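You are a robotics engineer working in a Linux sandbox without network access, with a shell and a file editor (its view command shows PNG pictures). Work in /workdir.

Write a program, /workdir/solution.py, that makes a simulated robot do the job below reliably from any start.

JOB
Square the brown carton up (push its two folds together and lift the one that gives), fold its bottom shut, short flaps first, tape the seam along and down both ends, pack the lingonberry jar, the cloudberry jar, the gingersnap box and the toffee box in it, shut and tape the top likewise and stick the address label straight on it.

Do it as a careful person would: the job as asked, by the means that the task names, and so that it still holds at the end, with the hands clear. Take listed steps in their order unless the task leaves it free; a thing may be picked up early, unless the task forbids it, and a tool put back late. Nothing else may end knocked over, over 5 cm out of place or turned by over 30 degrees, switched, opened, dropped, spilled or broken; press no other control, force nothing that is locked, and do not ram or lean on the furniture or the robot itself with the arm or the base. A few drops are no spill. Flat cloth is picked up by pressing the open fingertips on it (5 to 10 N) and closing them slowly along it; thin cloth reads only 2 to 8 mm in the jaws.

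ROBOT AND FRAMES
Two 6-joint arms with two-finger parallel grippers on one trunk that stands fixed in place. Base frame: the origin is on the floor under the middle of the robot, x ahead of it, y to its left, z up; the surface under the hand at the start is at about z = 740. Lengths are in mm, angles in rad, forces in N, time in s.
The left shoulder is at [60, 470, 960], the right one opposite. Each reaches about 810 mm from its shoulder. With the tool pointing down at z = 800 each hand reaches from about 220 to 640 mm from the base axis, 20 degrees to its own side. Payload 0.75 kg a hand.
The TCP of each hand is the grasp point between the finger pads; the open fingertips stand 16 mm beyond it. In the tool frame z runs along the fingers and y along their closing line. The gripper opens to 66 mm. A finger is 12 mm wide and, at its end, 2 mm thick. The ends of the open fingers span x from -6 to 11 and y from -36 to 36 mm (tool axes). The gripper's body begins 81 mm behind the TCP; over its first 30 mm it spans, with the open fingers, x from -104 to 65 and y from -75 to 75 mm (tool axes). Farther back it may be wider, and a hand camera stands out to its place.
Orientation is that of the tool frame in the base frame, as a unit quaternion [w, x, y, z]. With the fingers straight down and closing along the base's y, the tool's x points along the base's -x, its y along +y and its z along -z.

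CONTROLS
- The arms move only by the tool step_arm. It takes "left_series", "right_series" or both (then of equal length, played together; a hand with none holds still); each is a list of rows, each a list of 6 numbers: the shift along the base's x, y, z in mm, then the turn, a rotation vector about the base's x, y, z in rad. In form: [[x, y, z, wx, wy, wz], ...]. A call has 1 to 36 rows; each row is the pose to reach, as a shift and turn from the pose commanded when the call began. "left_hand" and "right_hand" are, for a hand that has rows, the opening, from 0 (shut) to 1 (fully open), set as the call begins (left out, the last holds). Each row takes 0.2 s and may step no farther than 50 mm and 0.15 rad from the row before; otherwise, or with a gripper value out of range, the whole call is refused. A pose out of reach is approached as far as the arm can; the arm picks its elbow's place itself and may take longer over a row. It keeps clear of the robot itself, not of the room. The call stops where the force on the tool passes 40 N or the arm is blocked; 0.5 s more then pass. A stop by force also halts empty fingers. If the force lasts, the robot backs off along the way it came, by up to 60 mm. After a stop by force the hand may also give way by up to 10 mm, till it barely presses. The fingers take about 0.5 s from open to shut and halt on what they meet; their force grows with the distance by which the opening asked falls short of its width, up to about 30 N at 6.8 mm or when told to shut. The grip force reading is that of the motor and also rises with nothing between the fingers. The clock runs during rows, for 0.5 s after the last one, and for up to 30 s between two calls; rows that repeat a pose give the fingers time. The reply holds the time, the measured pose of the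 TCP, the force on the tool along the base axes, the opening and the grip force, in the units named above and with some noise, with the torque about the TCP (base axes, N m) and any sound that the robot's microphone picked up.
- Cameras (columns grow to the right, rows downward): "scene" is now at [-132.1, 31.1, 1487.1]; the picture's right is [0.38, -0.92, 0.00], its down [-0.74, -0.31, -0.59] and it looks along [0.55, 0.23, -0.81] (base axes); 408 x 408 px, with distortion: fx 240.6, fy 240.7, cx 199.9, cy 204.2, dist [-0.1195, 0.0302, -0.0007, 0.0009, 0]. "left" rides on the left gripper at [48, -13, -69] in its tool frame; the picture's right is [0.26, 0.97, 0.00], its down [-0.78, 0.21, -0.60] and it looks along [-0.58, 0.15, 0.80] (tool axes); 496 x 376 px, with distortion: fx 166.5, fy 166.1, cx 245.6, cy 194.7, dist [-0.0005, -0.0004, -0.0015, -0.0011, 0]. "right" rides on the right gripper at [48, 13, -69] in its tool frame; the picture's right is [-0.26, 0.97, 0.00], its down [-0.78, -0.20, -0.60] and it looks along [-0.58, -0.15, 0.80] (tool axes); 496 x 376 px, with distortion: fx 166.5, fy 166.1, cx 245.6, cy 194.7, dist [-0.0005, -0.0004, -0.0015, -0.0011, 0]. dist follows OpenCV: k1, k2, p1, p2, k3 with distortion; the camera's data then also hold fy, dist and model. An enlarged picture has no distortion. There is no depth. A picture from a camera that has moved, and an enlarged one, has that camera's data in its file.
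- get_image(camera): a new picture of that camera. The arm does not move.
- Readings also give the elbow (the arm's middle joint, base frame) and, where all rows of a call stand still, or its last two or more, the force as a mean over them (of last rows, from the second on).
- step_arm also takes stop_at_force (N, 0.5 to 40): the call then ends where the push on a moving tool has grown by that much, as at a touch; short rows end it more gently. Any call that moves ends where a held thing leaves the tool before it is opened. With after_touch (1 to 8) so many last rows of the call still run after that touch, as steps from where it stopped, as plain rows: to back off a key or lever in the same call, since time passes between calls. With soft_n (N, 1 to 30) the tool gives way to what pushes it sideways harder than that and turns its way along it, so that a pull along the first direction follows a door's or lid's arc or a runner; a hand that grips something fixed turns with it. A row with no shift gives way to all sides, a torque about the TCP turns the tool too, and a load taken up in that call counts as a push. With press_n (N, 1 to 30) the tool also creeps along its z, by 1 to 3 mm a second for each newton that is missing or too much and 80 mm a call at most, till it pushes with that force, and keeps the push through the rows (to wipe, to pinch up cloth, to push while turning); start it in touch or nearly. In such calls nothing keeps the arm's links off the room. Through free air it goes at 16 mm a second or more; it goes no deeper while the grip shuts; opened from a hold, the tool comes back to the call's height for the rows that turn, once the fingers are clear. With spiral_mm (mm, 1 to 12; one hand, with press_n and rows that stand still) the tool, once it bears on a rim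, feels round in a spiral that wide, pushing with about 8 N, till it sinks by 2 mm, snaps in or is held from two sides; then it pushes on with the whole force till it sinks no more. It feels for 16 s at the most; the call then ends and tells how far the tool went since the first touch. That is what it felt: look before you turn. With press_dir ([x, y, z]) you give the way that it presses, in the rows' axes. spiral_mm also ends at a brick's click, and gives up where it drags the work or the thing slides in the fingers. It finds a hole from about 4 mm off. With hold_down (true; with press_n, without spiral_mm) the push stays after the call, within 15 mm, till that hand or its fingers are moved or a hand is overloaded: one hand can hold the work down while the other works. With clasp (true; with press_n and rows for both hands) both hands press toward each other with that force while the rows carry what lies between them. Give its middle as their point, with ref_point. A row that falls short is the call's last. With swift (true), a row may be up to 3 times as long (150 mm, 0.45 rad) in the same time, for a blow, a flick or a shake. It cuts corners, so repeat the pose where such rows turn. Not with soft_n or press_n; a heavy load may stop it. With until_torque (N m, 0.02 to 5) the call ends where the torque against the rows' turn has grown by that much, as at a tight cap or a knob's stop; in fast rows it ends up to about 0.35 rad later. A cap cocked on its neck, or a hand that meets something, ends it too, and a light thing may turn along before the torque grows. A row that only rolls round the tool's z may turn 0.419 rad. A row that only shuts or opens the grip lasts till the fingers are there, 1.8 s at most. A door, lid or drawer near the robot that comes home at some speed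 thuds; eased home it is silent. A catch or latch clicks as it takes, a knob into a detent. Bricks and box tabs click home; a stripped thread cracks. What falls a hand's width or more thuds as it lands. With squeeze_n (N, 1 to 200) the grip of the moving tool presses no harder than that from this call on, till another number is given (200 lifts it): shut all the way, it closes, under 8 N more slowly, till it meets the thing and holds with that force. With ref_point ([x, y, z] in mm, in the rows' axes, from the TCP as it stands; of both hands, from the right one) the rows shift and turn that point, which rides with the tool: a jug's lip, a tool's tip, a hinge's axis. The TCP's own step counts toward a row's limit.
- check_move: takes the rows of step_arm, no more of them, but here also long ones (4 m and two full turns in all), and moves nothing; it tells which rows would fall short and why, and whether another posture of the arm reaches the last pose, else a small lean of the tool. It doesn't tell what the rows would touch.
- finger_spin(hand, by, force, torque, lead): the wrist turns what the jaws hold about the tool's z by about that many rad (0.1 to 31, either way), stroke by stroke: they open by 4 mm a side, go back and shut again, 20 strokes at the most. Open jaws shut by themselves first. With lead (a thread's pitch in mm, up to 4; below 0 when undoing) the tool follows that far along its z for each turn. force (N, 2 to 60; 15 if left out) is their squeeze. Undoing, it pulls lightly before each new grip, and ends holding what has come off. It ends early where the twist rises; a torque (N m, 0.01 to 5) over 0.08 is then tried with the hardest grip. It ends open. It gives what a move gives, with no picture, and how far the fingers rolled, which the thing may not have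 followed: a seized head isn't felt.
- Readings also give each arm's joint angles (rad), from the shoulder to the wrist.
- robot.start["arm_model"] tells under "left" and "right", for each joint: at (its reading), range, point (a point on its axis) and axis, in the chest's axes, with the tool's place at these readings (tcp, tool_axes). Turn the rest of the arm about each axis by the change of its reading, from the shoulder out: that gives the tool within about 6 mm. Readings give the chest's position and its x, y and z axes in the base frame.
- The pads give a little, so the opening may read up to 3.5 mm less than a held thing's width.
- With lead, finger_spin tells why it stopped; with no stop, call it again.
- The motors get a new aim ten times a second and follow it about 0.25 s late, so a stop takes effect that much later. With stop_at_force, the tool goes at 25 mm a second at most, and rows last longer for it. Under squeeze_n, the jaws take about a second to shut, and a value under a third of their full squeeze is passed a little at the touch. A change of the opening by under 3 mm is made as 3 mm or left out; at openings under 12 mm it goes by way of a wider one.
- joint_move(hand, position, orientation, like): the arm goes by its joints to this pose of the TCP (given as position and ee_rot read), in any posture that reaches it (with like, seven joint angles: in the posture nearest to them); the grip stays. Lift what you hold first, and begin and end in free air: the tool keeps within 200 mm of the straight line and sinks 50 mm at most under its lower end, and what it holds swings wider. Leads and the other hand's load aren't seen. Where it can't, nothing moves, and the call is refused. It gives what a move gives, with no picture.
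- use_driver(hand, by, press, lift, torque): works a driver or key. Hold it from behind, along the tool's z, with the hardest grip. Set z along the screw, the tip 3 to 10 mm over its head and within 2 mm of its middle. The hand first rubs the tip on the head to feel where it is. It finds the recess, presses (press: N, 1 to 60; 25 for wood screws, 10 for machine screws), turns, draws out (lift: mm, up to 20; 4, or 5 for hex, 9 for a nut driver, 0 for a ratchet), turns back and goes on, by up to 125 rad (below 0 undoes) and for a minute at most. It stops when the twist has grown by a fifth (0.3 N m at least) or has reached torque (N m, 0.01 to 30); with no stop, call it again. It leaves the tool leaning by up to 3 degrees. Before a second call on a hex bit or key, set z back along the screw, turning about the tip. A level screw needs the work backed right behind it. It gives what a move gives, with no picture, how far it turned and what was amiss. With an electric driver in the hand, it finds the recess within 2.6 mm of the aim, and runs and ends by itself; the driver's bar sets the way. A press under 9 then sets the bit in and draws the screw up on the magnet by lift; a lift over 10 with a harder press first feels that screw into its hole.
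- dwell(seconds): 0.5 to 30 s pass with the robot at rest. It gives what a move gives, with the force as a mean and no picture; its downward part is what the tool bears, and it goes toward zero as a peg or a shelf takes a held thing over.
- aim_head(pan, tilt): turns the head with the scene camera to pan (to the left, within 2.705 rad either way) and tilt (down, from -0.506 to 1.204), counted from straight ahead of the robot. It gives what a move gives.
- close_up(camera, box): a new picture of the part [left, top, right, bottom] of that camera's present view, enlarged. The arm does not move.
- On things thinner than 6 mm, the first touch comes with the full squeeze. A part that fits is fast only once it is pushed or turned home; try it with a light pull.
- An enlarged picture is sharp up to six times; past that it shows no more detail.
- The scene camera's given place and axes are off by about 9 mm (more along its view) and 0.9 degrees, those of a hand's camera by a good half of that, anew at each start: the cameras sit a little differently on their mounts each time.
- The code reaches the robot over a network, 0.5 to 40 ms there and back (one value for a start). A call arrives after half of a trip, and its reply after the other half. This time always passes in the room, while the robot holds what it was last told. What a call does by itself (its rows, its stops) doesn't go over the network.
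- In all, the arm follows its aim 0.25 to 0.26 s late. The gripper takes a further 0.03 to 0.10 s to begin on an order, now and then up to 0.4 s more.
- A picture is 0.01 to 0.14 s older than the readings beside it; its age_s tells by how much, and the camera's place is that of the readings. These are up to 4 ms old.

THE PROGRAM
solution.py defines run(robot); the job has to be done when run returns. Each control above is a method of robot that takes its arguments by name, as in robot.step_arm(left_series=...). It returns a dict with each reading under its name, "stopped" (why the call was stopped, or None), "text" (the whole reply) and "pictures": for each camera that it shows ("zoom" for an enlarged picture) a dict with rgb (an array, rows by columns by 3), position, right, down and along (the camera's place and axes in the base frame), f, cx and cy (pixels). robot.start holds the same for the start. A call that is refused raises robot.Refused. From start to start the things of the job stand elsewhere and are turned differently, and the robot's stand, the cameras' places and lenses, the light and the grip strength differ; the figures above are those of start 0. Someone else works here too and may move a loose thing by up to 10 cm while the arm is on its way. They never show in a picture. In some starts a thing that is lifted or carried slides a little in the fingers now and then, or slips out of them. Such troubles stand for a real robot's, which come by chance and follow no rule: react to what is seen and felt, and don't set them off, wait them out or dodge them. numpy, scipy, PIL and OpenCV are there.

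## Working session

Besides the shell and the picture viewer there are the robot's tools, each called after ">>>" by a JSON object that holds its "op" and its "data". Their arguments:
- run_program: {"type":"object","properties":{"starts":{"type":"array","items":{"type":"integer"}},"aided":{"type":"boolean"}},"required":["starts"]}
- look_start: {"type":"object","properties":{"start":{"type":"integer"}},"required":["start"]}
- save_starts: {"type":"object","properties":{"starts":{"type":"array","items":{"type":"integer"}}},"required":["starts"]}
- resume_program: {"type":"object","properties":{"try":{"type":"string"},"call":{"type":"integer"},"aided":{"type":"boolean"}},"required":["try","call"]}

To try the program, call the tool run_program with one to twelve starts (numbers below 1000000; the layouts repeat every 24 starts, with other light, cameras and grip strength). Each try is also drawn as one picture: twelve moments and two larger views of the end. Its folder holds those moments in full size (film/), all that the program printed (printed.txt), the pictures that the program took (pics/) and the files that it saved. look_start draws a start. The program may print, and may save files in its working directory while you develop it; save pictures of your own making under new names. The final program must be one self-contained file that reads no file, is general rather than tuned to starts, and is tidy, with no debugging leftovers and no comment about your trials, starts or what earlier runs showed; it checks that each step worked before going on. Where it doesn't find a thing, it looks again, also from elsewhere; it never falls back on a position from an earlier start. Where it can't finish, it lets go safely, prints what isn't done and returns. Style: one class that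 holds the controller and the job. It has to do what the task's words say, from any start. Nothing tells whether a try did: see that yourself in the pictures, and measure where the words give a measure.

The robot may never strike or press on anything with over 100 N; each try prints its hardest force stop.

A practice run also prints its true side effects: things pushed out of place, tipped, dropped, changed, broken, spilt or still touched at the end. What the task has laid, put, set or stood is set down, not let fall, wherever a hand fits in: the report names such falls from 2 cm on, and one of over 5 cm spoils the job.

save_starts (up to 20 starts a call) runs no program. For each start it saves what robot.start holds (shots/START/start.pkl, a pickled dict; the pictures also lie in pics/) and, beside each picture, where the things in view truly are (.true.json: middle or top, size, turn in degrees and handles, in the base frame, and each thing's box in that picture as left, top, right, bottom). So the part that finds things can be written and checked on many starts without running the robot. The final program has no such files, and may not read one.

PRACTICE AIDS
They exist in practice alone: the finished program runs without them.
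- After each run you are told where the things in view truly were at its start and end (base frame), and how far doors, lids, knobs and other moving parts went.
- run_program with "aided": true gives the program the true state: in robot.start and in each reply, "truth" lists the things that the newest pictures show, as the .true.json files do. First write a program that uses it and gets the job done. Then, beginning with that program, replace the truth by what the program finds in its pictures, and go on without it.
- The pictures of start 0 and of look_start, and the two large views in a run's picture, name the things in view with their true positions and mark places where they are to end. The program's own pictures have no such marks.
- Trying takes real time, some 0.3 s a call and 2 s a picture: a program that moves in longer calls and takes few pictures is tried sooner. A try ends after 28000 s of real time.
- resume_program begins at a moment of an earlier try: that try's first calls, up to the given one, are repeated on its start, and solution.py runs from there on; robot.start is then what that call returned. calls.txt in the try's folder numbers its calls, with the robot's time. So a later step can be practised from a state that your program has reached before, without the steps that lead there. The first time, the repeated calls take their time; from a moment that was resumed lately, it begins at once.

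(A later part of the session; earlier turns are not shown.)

```bash
cd /workdir/dev; cat c4_shape.py
```

```text
CARD = 3.5
SIZES = dict(zip(ITEMS, (vec(85, 50, 40), vec(70, 45, 35), vec(52, 52, 66), vec(52, 52, 66))))
SIDES = ('near', 'right', 'far', 'left')
END = 103.5                                 # from the carton's middle to the outside of an end wall
BOTTOM_UP, UPRIGHT = 175.0, 105.5           # height of the shut end above the table
ROLLER, ROLLER_RADIUS = vec(141.5, -50.5, 0), 12.0
FIRST, LAST = 158.0, -168.0                 # where the roller begins and ends on the carton's outline
SPLAYED = vec(-58, 0, -58, 0)                # where the flaps rest while the carton is packed
ASTRIDE = 58.0                              # the opening of the hand that folds the bottom's first long flap
TAPING = {'left': 1, 'right': -1}           # the sides to which the wrists are bent
FLAT = 12.0                                 # the lean up to which the carton counts as flat
HANDLE = 22.0                               # the width of the tape gun's handle
LABEL = vec(76, 114)
LABEL_PLACE = -26.0                         # how far from the seam its middle goes
LABEL_PINCH = 14.0                          # how far the fingertips reach onto it
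GUN_HEIGHT = 29.0                           # of its middle plane when it lies on its side
GUN = [block((-153, -29, -18), (-14, -7, 18)), block((-14, -16, -27), (94, 33, 29)), block((16, -46, -27), (64, 63, 29)),
       block((-2, -34, -27), (82, 51, 29)), block((70, -45, -29), (135, -20, 29)), block((128, -63, -29), (154, -26, 29))]
GUN_PINCH = (vec(-38, -18, -4), tool(180))  # the hand on the handle, its camera toward the nose
GUN_GRASP = relative(GUN_PINCH, (np.zeros(3), np.eye(3)))


def lying_carton(x, y, yaw, lean=90.0, shut=False):
    """The carton on a long wall whose middle is at x, y; its `upper` end faces the robot."""
    floor = (vec(x, y, TABLE), rz(yaw))
    return {'floor': floor, 'frame': within(floor, (vec(70 * cos(lean), 0, CARD + 70 * sin(lean)), rx(90))), 'lean': lean,
            'upper': np.zeros(4), 'lower': np.full(4, 90.0 * shut), 'top': None}


def yaw_of(frame):
    return bearing(frame[1][:, 0])


def squared(flat, shove):
    return lying_carton(*(flat['floor'][0] + shove * flat['floor'][1][:, 0])[:2], yaw_of(flat['floor']))


def item_boxes(name, frame):
    x, y, z = SIZES[name] / 2
    if 'jar' in name:
        return placed(frame, [(np.zeros(3), rz(a), vec(x, 0.42 * y, z)) for a in (0, 45, 90, 135)])
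    return placed(frame, [block((-x, -y, -z), (x, y, z))])


def standing_carton(x, y, yaw, top, upper=(0, 0, 0, 0), lean=90.0):
    floor = (vec(x, y, TABLE), rz(yaw))
    return {'floor': floor, 'frame': raised(floor, top - 54), 'lean': lean, 'upper': vec(*upper),
            'lower': np.full(4, 90.0 * (top == UPRIGHT)), 'top': top}


def carton_panels(carton):
    """Walls and flaps as boxes, by side and part."""
    slant = 70 * vec(cos(carton['lean']), sin(carton['lean']), 0)
    panels = {}
    for k, side in enumerate(SIDES):
        long, way = k % 2 == 0, 1 if k in (1, 2) else -1
        half, height = (100, 50.5) if long else (70, 47.0)
        wall = within(carton['frame'], (way * (slant if long else vec(100, 0, 0)),
                                        rz(180 * (k // 2) + (0 if long else carton['lean']))))
        panels[side, 'wall'] = placed(wall, [block((-half, -CARD, -height), (half, 0, height))])[0]
        for part, way in (('upper', 1), ('lower', -1)):
            hinge = within(wall, (way * height * UP, rx(-way * carton[part][k])))
            panels[side, part] = placed(hinge, [block((2.5 - half, -CARD, 0), (half - 2.5, 0, 70 * way))])[0]
    return panels


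def carton_boxes(carton, *without):
    """The carton's panels, but for the upper flaps of the sides named."""
    return [b for (side, part), b in carton_panels(carton).items() if part != 'upper' or side not in without]


def on_floor(carton, poses):
    """A list of {hand: pose} in the carton's floor frame as a path for each hand."""
    return {h: [within(carton['floor'], p[h]) for p in poses] for h in poses[0]}


def lifted(poses, by):
    return {h: raised(p, by) for h, p in poses.items()}


def facing(hand, dip, skew=0.0, roll=0.0):
    """Tool axes, in the carton's floor frame, of a hand that points at the carton from its own end."""
    return tool(90 + 90 * SIDE[hand] + skew, dip, roll)


def carried(carton, goal, lift):
    """The carton's frames on the way to a goal frame, with its lowest edge `lift` above the table."""
    corners = (skin(carton_boxes(carton), 500) - carton['frame'][0]) @ carton['frame'][1]
    frames = [between(carton['frame'], goal, part) for part in np.linspace(0, 1, 9)]
    return [carton['frame'], *[(vec(*p[:2], TABLE + lift - (corners @ r[2]).min()), r) for p, r in frames], goal]


def outline(top, way):
    """The roller's middle, and the outward normal, `way` mm from the middle of the seam, over the edge and down the end."""
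    flat, radius = END - 6, ROLLER_RADIUS + 5
    angle = np.clip((abs(way) - flat) / radius, 0, math.pi / 2)
    normal = vec(np.sign(way) * math.sin(angle), 0, math.cos(angle))
    down = max(0.0, abs(way) - flat - radius * math.pi / 2)
    return vec(np.clip(way, -flat, flat), 0, top - 5 - down) + radius * normal, normal


def leading(axes, normal, spots):
    """Of the tool's spots the one that first meets a face with this normal."""
    return min(spots, key=lambda s: normal @ axes @ vec(*s))


def span(frames, carton):
    """Points on the carton at each of its frames."""
    points = (skin(carton_boxes(carton), 45) - carton['frame'][0]) @ carton['frame'][1]
    return np.array([p + points @ r.T for p, r in frames])


class Moves:
    # ------------------------------------------------- the hands at the carton
    # Poses are in the carton's floor frame: x along it to the right, y away from the robot, z up from the table.

    @staticmethod
    def at_fold(hand, lean, squeeze, shove, across, dip, skew):
        """The left fingertips stop the left fold, and the right ones push the right fold up along its arc, while both
        shove the carton to the right. Past square, it rocks up on its right lower edge between them."""
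        rock = np.interp(lean, (108, 150), (0, 34))
        along, out = (vec(cos(a), 0, sin(a)) for a in (lean - rock, lean - rock + 90))
        if hand == 'left':
            dip = np.interp(lean, (30, 80, 90, 112, 150), (dip, 42, 42, 37, 15))
            point = vec(min(0, 1.3 * squeeze) - np.interp(lean, (45, 88), (200, 202)), 0, 10.5 * cos(dip))
            if lean > 88:
                point = 200 * vec(-cos(rock), 0, sin(rock)) + 11 * along + 0.5 * out + 4 * UP
        else:
            dip, skew = np.interp(lean, (10, 30), (dip, 55)), np.interp(lean, (20, 80), (skew, 0))
            point = 140 * along + vec(-squeeze, 0, 2)
            if lean > 88:
                point = np.interp(lean, (115, 135), (140, 130)) * along + 3 * out + 4 * UP
        return reaching(vec(100 + np.interp(lean, (30, 80), (0, shove)), across, 0) + point, facing(hand, dip, -SIDE[hand] * skew), TOE)

    @staticmethod
    def on_flat(hand, x, dip, skew):
        return reaching(vec(x, 0, np.interp(x, (-100, 40), (7, 12))), facing(hand, dip, skew), HEEL)

    @staticmethod
    def at_short_flap(hand, top, angle, skew):
        """The upper finger of the open hand on a short flap; the lower one stays outside the wall."""
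        dip, radius = np.interp(angle, (90, 135, 145), (58, 66, 70)), np.interp(angle, (90, 105), (52, 50))
        side = SIDE[hand]
        axes = facing(hand, dip, skew, 90 * side)
        normal = vec(side * cos(angle), 0, sin(angle))
        point = vec(side * (100 - radius * sin(angle)), 0, top - 7 + radius * cos(angle)) + CARD * normal
        return reaching(point, axes, leading(axes, normal, [(5, y * np.sign(axes[2, 1]), TIP) for y in (33, 35)]))

    @staticmethod
    def at_long_flap(hand, top, angle, radius, side, skew, dip, inside=False):
        """The shut hand on the near flap (side -1) or on the far one. A flap that leans out is lifted by its edge."""
        axes = facing(hand, dip, skew * side * SIDE[hand])
        normal = vec(0, side * cos(angle), sin(angle))
        point = vec(SIDE[hand] * np.interp(angle, (45, 80), (0, 8)), side * (70 - radius * sin(angle)), top - CARD + radius * cos(angle))
        corners = [(x, y, TIP) for x in (TOE[0], HEEL[0]) for y in (-3, 3)]
        if inside:
            return reaching(point, axes, leading(axes, -normal, corners))
        if angle < 0:
            point, normal = vec(0, side * (70 - 76 * sin(angle)), top - CARD + 70 * cos(angle) + radius - 70), vec(0, side, 0)
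        return reaching(point + CARD * normal, axes, leading(axes, normal, corners))

    @staticmethod
    def astride(hand, top, angle, radius, side, skew, dip):
        """The inner finger of the open hand on a long flap; the outer one, lower down, keeps the wall from giving way."""
        axes = rx(-22 * side) @ facing(hand, dip, skew * side * SIDE[hand])
        normal = vec(0, side * cos(angle), sin(angle))
        point = vec(SIDE[hand] * 6, side * (70 - radius * sin(angle)), top - CARD + radius * cos(angle)) + CARD * normal
        inner = -side * np.sign(axes[1, 1]) * (ASTRIDE / 2 + 1)
        return reaching(point, axes, leading(axes, normal, [(x, inner, TIP) for x in (TOE[0], HEEL[0])]))

    @staticmethod
    def on_top(top, height, x, y, skew, dip):
        """The open left hand on the shut flaps."""
        return reaching(vec(x, y, top + height), facing('left', dip, skew), HEEL)

    @staticmethod
    def at_seam(grasp, top, way, lean, off=0.0, y=0.0, tilt=0.0):
        """The right hand with the gun's roller `off` the carton's outline; at lean 0 the gun's nose points down.
        On the left end wall, a tilt lifts the wrist."""
        middle, normal = outline(top, way)
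        axes = rx(-np.interp(lean, (35, 60), (0, tilt))) @ np.column_stack([(sin(lean), 0, -cos(lean)), (cos(lean), 0, sin(lean)), (0, -1, 0)])
        return carrier((middle + off * normal + vec(0, y, 0) - axes @ ROLLER, axes), grasp)

    def cutting(self, grasp, top):
        """The gun so far above the tape's end that its blade has cut the tape."""
        return raised(self.at_seam(grasp, top, LAST, 65, 22), 150)

    @staticmethod
    def at_end_wall(hand, frame, rolling, gap, roll, tilt):
        """The fingertips at an end wall of the carton in this frame. If it is rolled, only the right hand rolls with it."""
        normal = SIDE[hand] * frame[1][:, 0]
        axes = (frame[1] if rolling and hand == 'right' else rz(yaw_of(frame))) @ facing(hand, 0, 0, -SIDE[hand] * roll) @ ry(tilt)
        point = frame[0] + frame[1] @ (vec(0, -24, 16) if rolling else vec(0, 10, 0)) + (END + gap) * normal
        return reaching(point, axes, leading(axes, normal, [TOE, HEEL]))

    # ------------------------------------------------------------ the variants

    @staticmethod
    def ways_of_each(carton, keys, poses):
        """For each hand its variants: poses(hand, *key) in the carton's floor frame, entered from above."""
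        def ways(hand):
            for key in keys[hand]:
                path = [within(carton['floor'], p) for p in poses(hand, *key)]
                yield key, [raised(path[0], 55), *path]
        return {h: ways(h) for h in keys}

    def drag_ways(self, carton, goal):
        """Fingertips press on the flat carton and drag it; it takes both hands to turn it."""
        frames = [relative(carton['floor'], between(carton['floor'], goal['floor'], t)) for t in np.linspace(0, 1, 5)]
        spots = {'left': -40, 'right': 160} if abs(yaw_of(frames[-1])) > 5 else {'right': 80}
        frames = frames if len(spots) == 2 else [(position, np.eye(3)) for position, _ in frames]
        keys = {h: [(x, d, s) for d in (70, 55, 45) for s in (0, 25, 50, -25)] for h, x in spots.items()}
        return self.ways_of_each(carton, keys, lambda h, *key: [within(f, self.on_flat(h, *key)) for f in frames])

    def square_ways(self, carton, shove):
        def ways(across):
            keys = {h: [(across, d, s) for s in (0, 20, 38) for d in dips] for h, dips in (('left', (66, 62)), ('right', (55, 62)))}
            return self.ways_of_each(carton, keys, lambda h, *key: [self.at_fold(h, *s, shove, *key) for s in stations])

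        stations = [(carton['lean'], -14)] + [s for s in ((10, 8), (30, 5), (80, 2), (110, 0), (130, 0), (146, 0)) if s[0] > carton['lean']]
        return tuple(map(ways, (0, -25, 25)))

    def short_flap_ways(self, carton):
        return self.ways_of_each(carton, dict.fromkeys(HANDS, ((0,), (12,), (-12,), (-22,))),
                                 lambda h, skew: [self.at_short_flap(h, carton['top'], a, skew) for a in (-25, 30, 90, 135, 160)])

    def long_flap_path(self, carton, hand, side, skew, dip, x=0.0):
        top, start = carton['top'], min(0, carton['upper'][1 + side])
        stations = [(part * start, 55) for part in (1, 0.7, 0.35) if start < -12 or part == 1]
        stations += [(0, 55), (20, 55), (45, 55), (60, 52), (75, 50), (95, 48)]
        path = [self.at_long_flap(hand, top, *station, side, skew, dip) for station in stations]
        outside = path[0][0] + vec(0, 20 * side, -2), path[0][1]
        return [within(carton['floor'], (p + vec(SIDE[hand] * x, 0, 0), r)) for p, r in (raised(outside, 70), outside, *path)]

    def astride_path(self, carton, hand, side, skew, dip):
        stations = ((min(0, carton['upper'][1 + side]), 55), (20, 55), (45, 54), (60, 50), (75, 46), (95, 43))
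        path = [self.astride(hand, carton['top'], *station, side, skew, dip) for station in stations]
        outside = path[0][0] + vec(0, 20 * side, -2), path[0][1]
        return [within(carton['floor'], pose) for pose in (raised(outside, 70), outside, *path)]

    def long_flap_ways(self, carton, hand, side):
        for x, dip, skew in itertools.product((0, 16, 32), (50, 60), (12, 0, 25, -12)):
            yield (skew, dip, x), {hand: self.long_flap_path(carton, hand, side, skew, dip, x)}

    def second_flap_rooms(self, carton, without=()):
        """For each hand and side that the long flaps may be begun with, the room for the other hand on the other side."""
        return {(h, side): self.room_for(self.long_flap_ways(carton, OTHER[h], -side), 0, -30, without) for side in (-1, 1) for h in HANDS}

    def first_flap_ways(self, carton, without=()):
        """One hand folds a long flap. Meanwhile the other one holds the empty carton by the opposite flap,
        or keeps both short flaps of the packed one down."""
        top, panels, rooms = carton['top'], carton_panels(carton), self.second_flap_rooms(carton, without)
        rooms = {(h, side): room for (h, side), room in rooms.items() if carton['upper'][1 - side] < max(15, carton['upper'][1 + side] + 1)}
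        beginnings = [key for key, room in rooms.items() if room >= min(max(rooms.values()), 6)]
        for dip, (hand, side), (lean, way), skew in itertools.product((50, 40), beginnings, ((90, -1), (80, 1), (90, 1), (80, -1)), (0, 12, -12)):
< truncated lines 257-286 >
...on['floor'], p) for p in path])), TAPING['right'])
            room = min(room.min() - 10, self.clearance('right', right, avoid, walls, 22, gun).min() + 10)
            if room > best[0] and best[0] < 15:
                poses = [within(carton['floor'], self.on_top(top, -6, *hold)) for hold in holds]
                left, reach = inverse('left', *map(np.array, zip(*poses)), TAPING['left'])
                reach = np.minimum(reach, self.clearance('left', left, avoid, walls, 66, []) - 4) + 10
                apart = self.clearance('left', left, [], self.arm_boxes('right', right[1], 22, gun), 66, []) - 4
                rooms = np.minimum(np.minimum(apart, reach), room)
                k = np.argmax(rooms + 0.05 * np.minimum(apart, 50))
                best = max(best, (rooms[k], lean, tilt, holds[k]), key=lambda b: b[0])
        return best

    def pinch_ways(self, carton, goal):
        """A hand pinches a flap and carries the carton to its goal."""
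        frames = carried(carton, goal['frame'], 12)
        panels = carton_panels(carton)
        pinches = [(h, 2, 0, facing(h, dip)) for h in HANDS[::-1] for dip in (70, 55, 85)]
        if carton['top'] is None:
            pinches += [(h, 2 - SIDE[h], across * SIDE[h], rx(-90) @ tool(90, dip)) for h in HANDS[::-1]
                        for dip, across in ((48, -13), (35, 5), (25, 25))]
        for key, (hand, k, across, axes) in enumerate(pinches):
            pinch = within(relative(carton['frame'], panels[SIDES[k], 'upper']), (vec(across, 0, 18), rz(-90 * k) @ axes))
            path = [within(f, pinch) for f in frames]
            entry = backed((path[0][0] + 20 * carton['frame'][1][:, 2], path[0][1]), 36)
            yield key, {hand: [entry, *path, raised(path[-1], 50)]}

    def clasp_ways(self, carton, goal):
        """The hands clasp the carton by its ends and take it to where it is to lie; if it stands, they roll it away from the robot."""
        rolling = carton['top'] is not None
        frames = carried(carton, (goal['frame'][0], goal['frame'][1] @ rx(180 * rolling)), 16 if rolling else 9)

        def ways(hand):
            keys = [(roll, tilt) for tilt in (48, 56, 40) for roll in (0, 25, -25)]
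            for key in ((90, 33), (90, 24), (90, 42), (60, 33), (-90, -33), (-60, -30)) if rolling and hand == 'right' else keys:
                path = [self.at_end_wall(hand, f, rolling, gap, *key) for f, gap in ((frames[0], 22), *zip(frames, [0] * 11), (frames[-1], 22))]
                yield key, [raised(path[0], 40), *path, raised(path[-1], 40)]
        return {h: ways(h) for h in HANDS}

    @staticmethod
    def gun_ways(gun, grasp=GUN_GRASP):
        """The right hand takes the lying gun by its handle and rolls it up on its nose, so that it can't swivel."""
        for skew, lean in ((0, 0), (6, 0), (-6, 0), (6, 6), (12, 6), (12, 12), (16, 16), (-12, 0)):
            path = [carrier((vec(*gun[0][:2], TABLE + 63 * sin(a) + GUN_HEIGHT * cos(a)), gun[1] @ rx(a)), grasp) for a in (0, 22, 34, 46, 58, 66)]
            first = path[0][0] + 20 * sin(lean) * UP, gun[1] @ rx(lean) @ rz(skew) @ gun[1].T @ path[0][1]
            yield (skew, lean), {'right': [raised(first, 70), first, *path[1:-1], raised(path[-1], 130)]}

    @staticmethod
    def item_grasp(name, dip):
        """The tool's pose in an item's frame."""
        return vec(0, 0, SIZES[name][2] / 2 - (12 if 'jar' in name else 11)), tool(0, dip)

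    def item_ways(self, hand, name, frame, dips):
        """Down onto an item, or onto its place, from above."""
        toward = bearing(frame[0] - shoulder_of(hand))
        yaws = toward + np.arange(0, 360, 30) if 'jar' in name else yaw_of(frame) + vec(0, 180)
        for dip in dips:
            for yaw in sorted(yaws, key=lambda a: abs(wrap(a - toward))):
                pose = within((frame[0], rz(yaw)), self.item_grasp(name, dip))
                yield dip, {hand: [raised(pose, 75), pose]}

    def packing_ways(self, name, dips=(78, 85, 70, 62)):
        """The jars go in the middle, and the boxes at the ends, where the hand has to lean inward with them."""
        half, end = SIZES[name] / 2, 1 - 2 * (ITEMS.index(name) % 2)
        for dip, heading in itertools.product(dips, (90, -90)):
            if 'jar' in name:
                frames = [(vec(0, y * end, 5 + half[2]), rz(heading)) for y in (32, 30)]
            else:
                frames = [within((vec(x * end, y * np.sign(heading), 8), ry(-lean * end)), (vec(end * half[1], 0, half[2]), rz(heading)))
                          for x, lean in ((42, 22), (39, 22), (41, 26), (38, 18)) for y in (60 - half[0], 50 - half[0])]
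            for frame in frames:
                frame = within(self.carton['floor'], frame)
                pose = within(frame, self.item_grasp(name, dip))
                yield (dip, frame), {'right': [raised(pose, 185), raised(pose, 60), pose]}

    @staticmethod
    def label_grasp(skew, dip, roll):
        """The tool's pose in the frame of the label's pinched end; x runs along the label."""
        return reaching(np.zeros(3), tool(skew, dip, roll), (4, 0, TIP))

    def peel_ways(self, label):
        """The left hand pinches the end of the label that hangs over the feeder's edge, and draws it off."""
        end = within(label, (vec(0, LABEL_PINCH - LABEL[1] / 2, 0), rz(90)))
        for dip, skew, roll in itertools.product((12, 20), (0, -15, 15, -30, 30, -45), (90, -90)):
            pose = within(end, self.label_grasp(skew, dip, roll))
            path = [raised(backed(pose, 45), 30), backed(pose, 45), pose, raised(pose, 60), raised(pose, 130)]
            yield (skew, dip, roll), {'left': path}

    def over_top(self, key, y, height, slope, x=0.0):
        """The left hand with the label's pinched end at a height over the carton, and the label sloping down from it."""
        end = vec(x + LABEL_PINCH - LABEL[1] / 2, y, UPRIGHT + height), ry(slope)
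        return within(end, self.label_grasp(*key))

    def on_label(self, x, y, skew, dip):
        return reaching(vec(x, y, UPRIGHT), facing('right', dip, skew), HEEL)

    def wipe_ways(self, y):
        for dip, skew in itertools.product((55, 65, 45), (0, 12, -12)):
            yield (skew, dip), {'right': [within(self.carton['floor'], self.on_label(x, y, skew, dip)) for x in (50, -52)]}

    # -------------------------------------------------------------- the places

    def foot_room(self, carton, frames, without=()):
        """How far the carton keeps from other things at these frames."""
        return gaps(span(frames, carton), self.obstacles('carton', *without)).min()

    def carrying_room(self, carton, goal):
        """The room on the way to a goal; the carton needn't keep farther from anything than it is now."""
        frames = carried(carton, goal['frame'], 12)
        return min(self.foot_room(carton, frames[1:]) + max(5, 15 - self.foot_room(carton, frames[:1])), self.foot_room(goal, frames[-1:]) + 5)

    @staticmethod
    def best_of(candidates, tests, enough, least=-12.0):
        """The first candidate that has enough room in all tests, else the one with the most: its room and itself."""
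        best = (least, None)
        for candidate in candidates:
            room = np.inf
            for test in tests:
                room = min(room, test(candidate, best[0] + 1))
                if room <= best[0] + 1.5:
                    break
            else:
                best = (room, candidate)
                if room >= enough:
                    break
        return best

    def room_for(self, ways, opening, beat, without=(), **options):
        return self.choose(ways, self.obstacles('carton', *without), [], 12, beat, openings=dict.fromkeys(HANDS, opening), **options)[0]

    def standing_place(self, lying, top, beat=-12.0):
        """Where a lying carton can be stood up."""
        x, y = lying['floor'][0][:2]
        yaw = yaw_of(lying['floor'])
        places = (standing_carton(u, v, w, top) for w in (yaw, -90) for v in (y, y + 40, y - 40) for u in (330, 300, 360, 275))
        return self.best_of(places, [lambda c, b: self.carrying_room(lying, c),
                                     lambda c, b: self.room_for(self.pinch_ways(lying, c), 30, max(b, beat))], 10)

    def squaring_place(self, flat):
        """Where there is room to square the flat carton up, best also to stand it up, and how far to shove it."""
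        x, y = within(flat['floor'], (vec(70, 0, 0), np.eye(3)))[0][:2]
        yaw = yaw_of(flat['floor'])
        moves = sorted(itertools.product(range(310, 491, 20), range(-160, 161, 20), {-90, -80, -70, -100, yaw}),
                       key=lambda m: math.hypot(m[0] - 440, m[1], 2 * (m[2] - yaw), 2 * (m[2] + 80)))
        places = [lying_carton(u - 70 * cos(w), y + v - 70 * sin(w), w, flat['lean']) for u, v, w in moves]
        least = min(self.foot_room(flat, [flat['frame']]) - 1, 8)
        places = [flat] + [c for c in places if self.foot_room(flat, [between(flat['frame'], c['frame'], t) for t in (0.3, 0.6, 1)]) >= least]
        tests = [lambda c, b: self.room_for(self.square_ways(*c), 0, b),
                 lambda c, b: np.inf if c[0] is flat else self.room_for(self.drag_ways(flat, c[0]), 66, b),
                 lambda c, b: self.foot_room(squared(*c), [squared(*c)['frame']]) - 5,
                 lambda c, b: self.standing_place(squared(*c), BOTTOM_UP, b)[0]]
        best = self.best_of(((c, shove) for c in places if c['floor'][0][0] > 400 for shove in (45, 0, 80)), tests, 7, 4)
        return best if best[1] else self.best_of(((c, shove) for c in places for shove in (45, 0, 80)), tests[:3], 7)

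    def turning_place(self, lying, top):
        """Where the lying carton can be stood up: where it lies, or else where it can be carried."""
        y = lying['floor'][0][1]
        places = (lying_carton(u, y + v, w, lying['lean'], top == UPRIGHT)
                  for v in (0, 50, -50, 100) for w in (-45, -25, -70) for u in (400, 430, 370, 460))
        return self.best_of(itertools.chain([lying], places), [
            lambda c, b: np.inf if c is lying else self.carrying_room(lying, c),
            lambda c, b: np.inf if c is lying else self.room_for(self.clasp_ways(lying, c), 32, b, kink=0.4),
            lambda c, b: self.standing_place(c, top, b)[0] + 6 * (c is lying)], 11)

    def lying_place(self, carton, beat=-12.0):
        """Where the carton, its bottom taped, can be rolled over and then stood up."""
        y = carton['floor'][0][1]
        places = (lying_carton(u, y + v, w, shut=True) for w in (-70, -85) for v in (-30, 0, -70) for u in (420, 400, 445, 380, 470))
        return self.best_of(places, [
            lambda c, b: self.foot_room(carton, carried(carton, (c['frame'][0], c['frame'][1] @ rx(180)), 16)[1:]) + 5,
            lambda c, b: self.room_for(self.clasp_ways(carton, c), 32, max(b, beat), kink=0.4),
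            lambda c, b: self.standing_place(c, UPRIGHT, max(b, beat))[0]], 10)

    def working_place(self, top):
        """Where the hands have room to shut and tape the carton."""
        gone = ITEMS if top == UPRIGHT else ()
        free = self.obstacles('carton', 'gun', *gone)
        grips = {'left': 66, 'right': 22}
        shut = lambda c: {**c, 'upper': np.full(4, 90.0)}
        opened = lambda c: {**c, 'upper': SPLAYED * (top == UPRIGHT)}
        tests = [lambda c, b: self.foot_room(c, [c['frame']]) + 5,
                 lambda c, b: self.room_for(self.pinch_ways(c, c), 30, b - 5) + 5,
                 lambda c, b: self.last_end_way(shut(c), GUN_GRASP, free, min(b, 14))[0],
                 lambda c, b: self.room_for(self.short_flap_ways(c), 66, b, gone) + 5,
                 lambda c, b: max(self.second_flap_rooms(opened(c), gone).values()) + 5,
                 lambda c, b: self.room_for(self.first_flap_ways(opened(c), gone), 50, b - 5, gone) + 5,
                 lambda c, b: self.choose(self.first_end_ways(shut(c), GUN_GRASP), free, carton_boxes(shut(c)), 20, b, openings=grips,
                                          held={'right': placed(GUN_GRASP, GUN)}, bends=TAPING)[0]]
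        if top == BOTTOM_UP:
            tests.append(lambda c, b: self.lying_place(shut(c), b - 5)[0] + 5)
        else:
            tests.append(lambda c, b: self.room_for(self.splay_ways(c), 0, b - 5) + 5)
        spots = sorted(itertools.product(range(300, 421, 20), range(-220, -39, 20), (-42, -50, -58, -66)),
                       key=lambda s: math.hypot(s[0] - 360, s[1] + 130, 4 * (s[2] + 50)))
        return self.best_of((standing_carton(*s, top) for s in spots), tests, 11 if top == BOTTOM_UP else 6.5)

    def packing_way(self, name, dips=(78, 85, 70, 62)):
        sides = [b for (_, part), b in carton_panels(self.carton).items() if part != 'lower']
        avoid, best = self.obstacles('carton', name) + sides, (-np.inf,)
        for dip in dips:
            held = placed(relative(self.item_grasp(name, dip), (np.zeros(3), np.eye(3))), [block(-SIZES[name] / 2, SIZES[name] / 2)])
            found = self.choose(self.packing_ways(name, [dip]), avoid, [], 6, openings={'right': SIZES[name][1] + 8},
                                held={'right': [] if 'jar' in name else held}, bends={'right': 1})
            best = max(best, found, key=lambda f: f[0])
        return best

    def item_room(self, hand, name, frame, dips, beat=-np.inf):
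        return self.choose(self.item_ways(hand, name, frame, dips), self.obstacles(name), [], 8, beat,
                           openings={hand: min(66, SIZES[name][1] + 16)}, bends={hand: 1})

    def passing_place(self, name, dip):
        """Where the left hand can set an item down for the right hand to take it at this dip."""
        start, half = self.things[name], SIZES[name] / 2
        rooms = {d: self.item_room('left', name, start, [d])[0] for d in (75, 60, 48, 88)}
        dips = [d for d, room in rooms.items() if room >= min(1, max(rooms.values()))]
        others = self.obstacles(name, 'board')

        def places():
            for x, y in sorted(itertools.product(range(240, 481, 20), range(-220, 161, 20)), key=lambda p: math.hypot(p[0] - 300, p[1])):
                for yaw in (0,) if 'jar' in name else (-90, -65, -115, -40):
                    points = vec(x, y, TABLE + 4) + skin([block(-half * (1, 1, 0), half * (1, 1, 0))], 30) @ rz(yaw).T
                    board = gaps(points[:, None], self.world['board'])
                    if board.min() > 10 or gaps((points[:, None] + vec(x, y, TABLE + 4)) / 2, self.world['board']).max() < -3.9:
                        level = TABLE + (0 if board.min() > 10 else 8)
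                        if gaps((points + 15 * UP)[None], others)[0] > 18:
                            yield vec(x, y, level + half[2]), rz(yaw)

        room, place = self.best_of(places(), [lambda f, b: self.item_room('right', name, f, [dip], b)[0],
                                              lambda f, b: self.item_room('left', name, f, dips, b)[0]], 8)
        return room, place, dips
```

```bash
cd /workdir/dev; sed -n 255,288p c4_shape.py
```

```text
        beginnings = [key for key, room in rooms.items() if room >= min(max(rooms.values()), 6)]
        for dip, (hand, side), (lean, way), skew in itertools.product((50, 40), beginnings, ((90, -1), (80, 1), (90, 1), (80, -1)), (0, 12, -12)):
            other, k = OTHER[hand], 1 - side
            if top == UPRIGHT:
                hold = within(carton['floor'], reaching(vec(0, -26 * side, top - 19), tool(90 * way * side, lean), (5, 0, TIP)))
            else:
                hold = within(panels[SIDES[k], 'upper'], (vec(0, 0, 18), rz(-90 * k) @ facing(other, lean - 22 + 10 * way)))
            path = self.long_flap_path(carton, hand, side, skew, dip, 62) if top == UPRIGHT else self.astride_path(carton, hand, side, skew, dip)
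            yield (hand, side, skew, dip), {hand: path, other: [raised(hold, 85), hold]}

    def splay_ways(self, carton):
        """Each hand bends one long flap out of the way."""
        return tuple(self.ways_of_each(carton, {h: [(way * SIDE[h], s, d) for d in (50, 60) for s in (25, 12, 0, -12)] for h in HANDS},
                                       lambda h, *key: [self.at_long_flap(h, carton['top'], a, 55, *key, True) for a in (20, -30, -70, -110)])
                     for way in (1, -1))

    def first_end_ways(self, carton, grasp):
        top = carton['top']
        for lean in (-65, -55, -45):
            gun = [self.at_seam(grasp, top, *p) for p in ((FIRST, lean, 25), (FIRST, lean), (124, lean), (95, -10), (25, -5))]
            for hold in ((-12, 0, 0, 45), (-12, 0, 0, 37), (-12, 0, 15, 37)):
                yield (lean, hold), on_floor(carton, [{'left': self.on_top(top, 0, *hold), 'right': g} for g in gun])

    def last_end_way(self, carton, grasp, avoid, beat=-np.inf):
        """The room, the gun's lean and tilt, and the left hand's hold for the left end, where the arms cross.
        The more level the gun, the less does the roller's push pry the jaws open."""
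        top, walls, gun = carton['top'], carton_boxes(carton), placed(grasp, GUN)
        holds = list(itertools.product((10, -30), (0, 35), (-10, 15, -30, 35, -50), (45, 55, 35, 65)))
        best = (beat, None, None, None)
        for lean, tilt in ((78, 0), (78, 14), (78, 26), (72, 26)):
            path = [self.at_seam(grasp, top, *p, tilt=tilt) for p in ((-125, lean, 12), (-134, lean, -5), (LAST, lean))] + [self.cutting(grasp, top)]
            right, room = inverse('right', *map(np.array, zip(*[within(carton['floor'], p) for p in path])), TAPING['right'])
            room = min(room.min() - 10, self.clearance('right', right, avoid, walls, 22, gun).min() + 10)
            if room > best[0] and best[0] < 15:
```

```bash
cd /workdir/dev; sed -n 1,290p c5_job.py
```

```text
class Job:
    # ------------------------------------------------------- what steps share

    def pick(self, what, ways, grips, touch=(), without=(), **options):
        """The way with the most room for a step: its key, its paths and the postures in which it begins."""
        grips = grips if isinstance(grips, dict) else dict.fromkeys(HANDS, grips)
        room, key, paths, tracks = self.choose(ways, self.obstacles('carton', *without), list(touch), openings=grips, **options)
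        if room < -8:
            raise Failed(f'there is no room to {what}')
        return key, paths, {h: t[0] for h, t in tracks.items()}

    def begin(self, starts, opening):
        """Bring hands to where a step begins; a hand that has no part in it waits aside."""
        self.park(*[h for h in HANDS if h not in starts])
        self.travel(starts, opening if isinstance(opening, dict) else dict.fromkeys(starts, opening))

    def go_to_carton(self, starts, opening):
        self.begin(starts, opening)
        self.confirm_carton()

    def leave_carton(self, expected, *others):
        self.set_carton(expected)
        self.park(*HANDS)
        self.see_carton(*others)

    def work(self, poses, **options):
        """Follow poses that are given in the carton's floor frame."""
        self.follow(on_floor(self.carton, poses), **options)

    def press(self, poses, stride, **options):
        """The same where the hands may be held up; says whether they may still press harder."""
        went = self.play(self.trace(on_floor(self.carton, poses), stride), **options)
        return went and max(np.linalg.norm(self.reading[h + '_ft_force']) for h in poses[0]) < 31

    def rise(self, hands, by, stride=12):
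        self.follow({h: [raised(self.aimed(h), by)] for h in hands}, stride=stride)

    def reach_across(self):
        return np.linalg.norm(np.subtract(*[position + axes @ TOE for position, axes in map(self.pose, HANDS)]))

    def come_down(self, hand, name, pose):
        """Lower the open hand round a thing, looking on the way whether it is still there; gives the pose reached."""
        shift = self.confirm(name, hand)
        self.follow({hand: [raised((pose[0] + shift, pose[1]), 36)]})
        self.settle(hand, within=2.5)
        pose = pose[0] + self.confirm(name, hand, shift), pose[1]
        self.follow({hand: [raised(pose, 33), pose]}, stride=8)
        if self.lag(hand)[2] < -12:
            raise Failed(f'the hand has come down on the {name}')
        return pose

    def touch_down(self, poses):
        """Lower the hands to about these poses, till they bear on something; gives how far each then is above its pose."""
        def pressing(hand):
            return vec(-self.lag(hand)[2] / 3.5, self.reading[hand + '_ft_force'][2] / 9)

        self.work([lifted(poses, 22)])
        self.work([lifted(poses, 7)], stride=4, rest=1)
        free, loose = {h: pressing(h) for h in poses}, list(poses)
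        for height in np.arange(5, -18, -2):
            self.work([{h: raised(poses[h], height) for h in loose}], rest=1)
            loose = [h for h in loose if (pressing(h) - free[h]).max() < 1]
            if not loose:
                return {h: self.pose(h)[0][2] - TABLE - poses[h][0][2] for h in poses}
        raise Failed('a hand finds nothing to bear on')

    # ---------------------------------------------------------- squaring it up

    def squaring(self):
        """Where the flat carton is to be squared up, and how far it is shoved meanwhile."""
        if 'flat' not in self.places:
            self.places['flat'] = self.squaring_place(self.carton)[1]
        if self.places['flat'] is None:
            raise Failed('there is no room to square the carton up')
        return self.places['flat']

    def drag(self):
        goal = self.squaring()[0]
        _, paths, starts = self.pick('drag the carton', self.drag_ways(self.carton, goal), 66)
        self.go_to_carton(starts, 66)
        level = self.touch_down({h: relative(self.carton['floor'], path[1]) for h, path in paths.items()})
        self.follow({h: [raised(pose, level[h] - 1.5) for pose in path[2:]] for h, path in paths.items()}, stride=7, press_n=8, press_dir=[0, 0, -1])
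        self.rise(paths, 65)
        for hand in paths:
            self.take_in(hand, 1.0)
        self.leave_carton(goal, self.carton)

    def square_up(self):
        before, lean = self.carton, self.carton['lean']
        shove = self.squaring()[1] if lean < FLAT else 0
        keys, paths, starts = self.pick('square the carton up', self.square_ways(self.carton, shove), 0)
        self.go_to_carton(starts, 0)
        if lean >= FLAT:
            self.touch_down({'left': raised(relative(self.carton['floor'], paths['left'][1]), -1)})
            self.follow({'right': paths['right'][1:2]})
        elif self.lift_fold(shove, keys, (7.8, 6.5, 9.0)[self.tries['square_up', None] % 3 - 1]):
            lean = 60
        else:
            return self.leave_carton(before, *leaning(before))
        self.bend_over(shove, keys, lean)
        self.leave_carton(squared(before, shove), *leaning(before))

    def lift_fold(self, shove, keys, height):
        """Push the flat carton's folds together, the right one at this height, and lift it; says whether it came up."""
        def at(lean, squeeze, sink=2.5):
            return {h: raised(self.at_fold(h, lean, squeeze, shove, *keys[h]), level[h] - sink * (h == 'left')) for h in HANDS}

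        level = dict.fromkeys(HANDS, 0.0)
        level = self.touch_down({h: raised(pose, -(pose[0] + pose[1] @ HEEL)[2]) for h, pose in at(2, -12).items()})
        lean = math.degrees((height - 2) / 140)
        self.work([at(lean, -12)], stride=1)
        self.settle('right', within=0.7)
        pressed, flat = 0.0, None
        for squeeze in range(5, 56, 3):
            gentle = self.press([at(lean + 0.24 * max(0.0, pressed - 5), squeeze)], 4, rest=1)
            pressed = self.reach_across() - 340 + squeeze
            if pressed > 8:
                flat = flat or self.reach_across()
                if self.reach_across() < flat - 3:
                    break
                if pressed > 40 or not gentle:
                    self.call('dwell', seconds=3)
                    break
        self.press([at(22, 0.7 * squeeze), at(35, 0.35 * squeeze)], 6)
        if self.has_opened():
            self.work([at(48, 4), at(60, 2, 0)], stride=6)
            return True
        if self.reach_across() > 334:
            self.press([at(22, 0.4 * squeeze), at(4, 0.4 * squeeze), at(4, -14)], 6)
        else:
            self.rise(['right'], 30)
            self.work([at(45, -12)], stride=6)
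        self.rise(HANDS, 60)
        return False

    def bend_over(self, shove, keys, lean):
        """Take the carton well past square, so that it is about square when it has sprung back."""
        def at(*leans):
            return [{h: self.at_fold(h, a, 2 * (a < 85), shove, *keys[h]) for h in HANDS} for a in leans]

        self.work(at(*[a for a in (20, 35, 48, 60, 70, 80, 88, 95, 102, 110, 120) if a > min(lean, 119)]), stride=6)
        for lean in (130, 138, 146):
            if not self.press(at(lean), 6):
                break
        self.work(at(lean - 12, 110, 100, 89), stride=8)
        self.work([{h: (p + vec(SIDE[h] * 14, 0, 6), r) for h, (p, r) in at(88)[0].items()}])

    # ------------------------------------------------------ carrying the carton

    def workplace(self):
        """The carton as it is to stand while its next end is shut."""
        top = UPRIGHT if BOTTOM_UP in self.taped else BOTTOM_UP
        if top not in self.places:
            self.places[top] = self.working_place(top)[1]
        if self.places[top] is None:
            raise Failed('there is no room to work on the carton')
        return self.places[top]

    def stand_up(self):
        """One carry toward the workplace: straight there, or first to where the carton can be turned, or up on its end."""
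        before, goal = self.carton, self.workplace()
        if before['top'] is None:
            place = self.turning_place(before, goal['top'])[1] if self.tries['stand_up', None] % 3 else before
            if place is not before and place is not None:
                return self.lay_down(place)
            if min(self.carrying_room(before, goal), self.room_for(self.pinch_ways(before, goal), 30, 0)) < 6:
                goal = self.standing_place(before, goal['top'])[1]
        if goal is None:
            raise Failed('there is no room to stand the carton up')
        _, paths, starts = self.pick('carry the carton', self.pinch_ways(before, goal), 30)
        (hand, path), = paths.items()
        self.go_to_carton(starts, 30)
        self.settle(hand)
        self.follow({hand: path[1:2]}, stride=8)
        self.grip({hand: 0})
        self.follow({hand: path[2:-2]}, stride=15)
        self.follow({hand: path[-2:-1]}, stride=4)
        self.grip({hand: 30})
        self.follow({hand: path[-1:]}, stride=12)
        self.leave_carton({**goal, 'upper': before['upper'].copy()}, before)

    def roll_over(self):
        goal = self.lying_place(self.carton)[1]
        if goal is None:
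            raise Failed('there is no room to turn the carton over')
        self.lay_down(goal)

    def lay_down(self, goal):
        """Take the carton between both hands to where it is to lie."""
        before, grips = self.carton, {'left': 0, 'right': 36}
        _, paths, starts = self.pick('clasp the carton', self.clasp_ways(before, goal), grips, kink=0.4)
        self.go_to_carton(starts, grips)
        self.follow({h: p[1:2] for h, p in paths.items()})
        self.settle(*HANDS)
        self.follow({h: p[2:3] for h, p in paths.items()}, stride=4)
        self.bear({h: -SIDE[h] * 11 * before['floor'][1][:, 0] for h in HANDS})
        clasped = self.reach_across()
        for k in range(3, len(paths['left']) - 2):
            self.follow({h: p[k:k + 1] for h, p in paths.items()}, stride=8, swing=0.06)
            if self.reach_across() < clasped - 8:
                break
        self.bear(dict.fromkeys(HANDS))
        across = unit(self.pose('right')[0] - self.pose('left')[0])
        self.follow({h: [(self.aimed(h)[0] + SIDE[h] * 22 * across, self.aimed(h)[1])] for h in HANDS}, stride=6)
        self.rise(HANDS, 50)
        self.leave_carton({**goal, 'lean': before['lean']}, before)

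    # ---------------------------------------------------------------- the flaps

    def with_flaps(self, angle, *which):
        return {**self.carton, 'upper': np.where(np.isin(np.arange(4), which), angle, self.carton['upper'])}

    def fold_short_flaps(self):
        def at(*angles):
            return [{h: self.at_short_flap(h, top, a, *keys[h]) for h in HANDS} for a in angles]

        top = self.carton['top']
        keys, _, starts = self.pick('fold the short flaps', self.short_flap_ways(self.carton), 66)
        self.go_to_carton(starts, 66)
        self.work(at(-25))
        self.work(at(*range(-15, 121, 15)), stride=10)
        self.work(at(135, 145, 155, 163) if top == BOTTOM_UP else at(135, 144), stride=4)
        self.call('dwell', seconds=4)
        self.work(at(125, 105, 80, 50), stride=12)
        self.rise(HANDS, 50)
        self.leave_carton(self.with_flaps(90 if top == BOTTOM_UP else 80, 1, 3))

    def fold_long_flaps(self):
        empty = self.carton['top'] == BOTTOM_UP
        (first, side, *_), paths, starts = self.pick('fold a long flap', self.first_flap_ways(self.carton), 50, carton_boxes(self.carton, *SIDES))
        second = OTHER[first]
        self.go_to_carton(starts, {first: ASTRIDE * empty, second: 30 if empty else 66})
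        self.follow({h: p[1:2] for h, p in paths.items()}, stride=10)
        if empty:
            self.grip({second: 0})
        self.follow({first: paths[first][2:]}, stride=8)
        self.bear({first: -14 * UP})
        if empty:
            self.grip({second: 30})
        self.follow({second: paths[second][:1]}, stride=12)
        self.set_carton(self.with_flaps(90, 1 + side))
        _, path, starts = self.pick('fold the other long flap', self.long_flap_ways(self.carton, second, -side), 0,
                                    self.arm_boxes(first, self.aim[first]), enough=10)
        paths.update(path)
        self.travel(starts, {second: 0})
        self.follow({second: paths[second][1:]}, stride=8)
        self.bear({second: -8 * UP})
        self.bear(dict.fromkeys(HANDS))
        self.follow({h: [p[-1], p[-2], p[-4], raised(p[-5], 10), raised(p[-5], 50)] for h, p in paths.items()}, stride=12)
        self.leave_carton(self.with_flaps(48, 0, 2))

    def splay(self):
        def at(*angles):
            return [{h: self.at_long_flap(h, UPRIGHT, a, 55, *keys[h], True) for h in HANDS} for a in angles]

        keys, _, starts = self.pick('bend the long flaps out', self.splay_ways(self.carton), 0)
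        self.go_to_carton(starts, 0)
        self.work(at(20, *range(0, -111, -22)), stride=8)
        self.call('dwell', seconds=4)
        self.work(at(-85, -60, -35), stride=10)
        self.rise(HANDS, 60)
        self.leave_carton(self.with_flaps(SPLAYED[0], 0, 2))

    # ------------------------------------------------------------------- taping

    def take_gun(self):
        self.see('gun')
        _, paths, starts = self.pick('take the tape gun', self.gun_ways(self.things['gun']), 45, without=('gun',), bends={'right': 1}, enough=5)
        self.begin(starts, 45)
        path = paths['right']
        self.come_down('right', 'gun', path[1])
        self.grip({'right': 0}, 5)
        if abs(self.width('right') - HANDLE) > 4:
            raise Failed('the hand has not got the tape gun by its handle')
        self.places.setdefault('gun', self.things['gun'])
        self.follow({'right': path[2:-1]}, stride=10, swing=0.06)
        del self.world['gun']
        self.set_grasp(GUN_GRASP)
        self.opening['right'] = HANDLE
        self.follow({'right': path[-1:]}, stride=12)

    def put_gun_back(self):
        """It is laid down the way it was taken up, so that its nose is on the table before the hand gets steep."""
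        self.see_grasp()
        grasp = self.grasp
        self.set_grasp(None)
        ways = ((key, {'right': paths['right'][::-1]}) for key, paths in self.gun_ways(self.places['gun'], grasp))
        key, _, starts = self.pick('put the tape gun back', ways, 45, bends={'right': 1}, enough=5)
        self.set_grasp(grasp)
```

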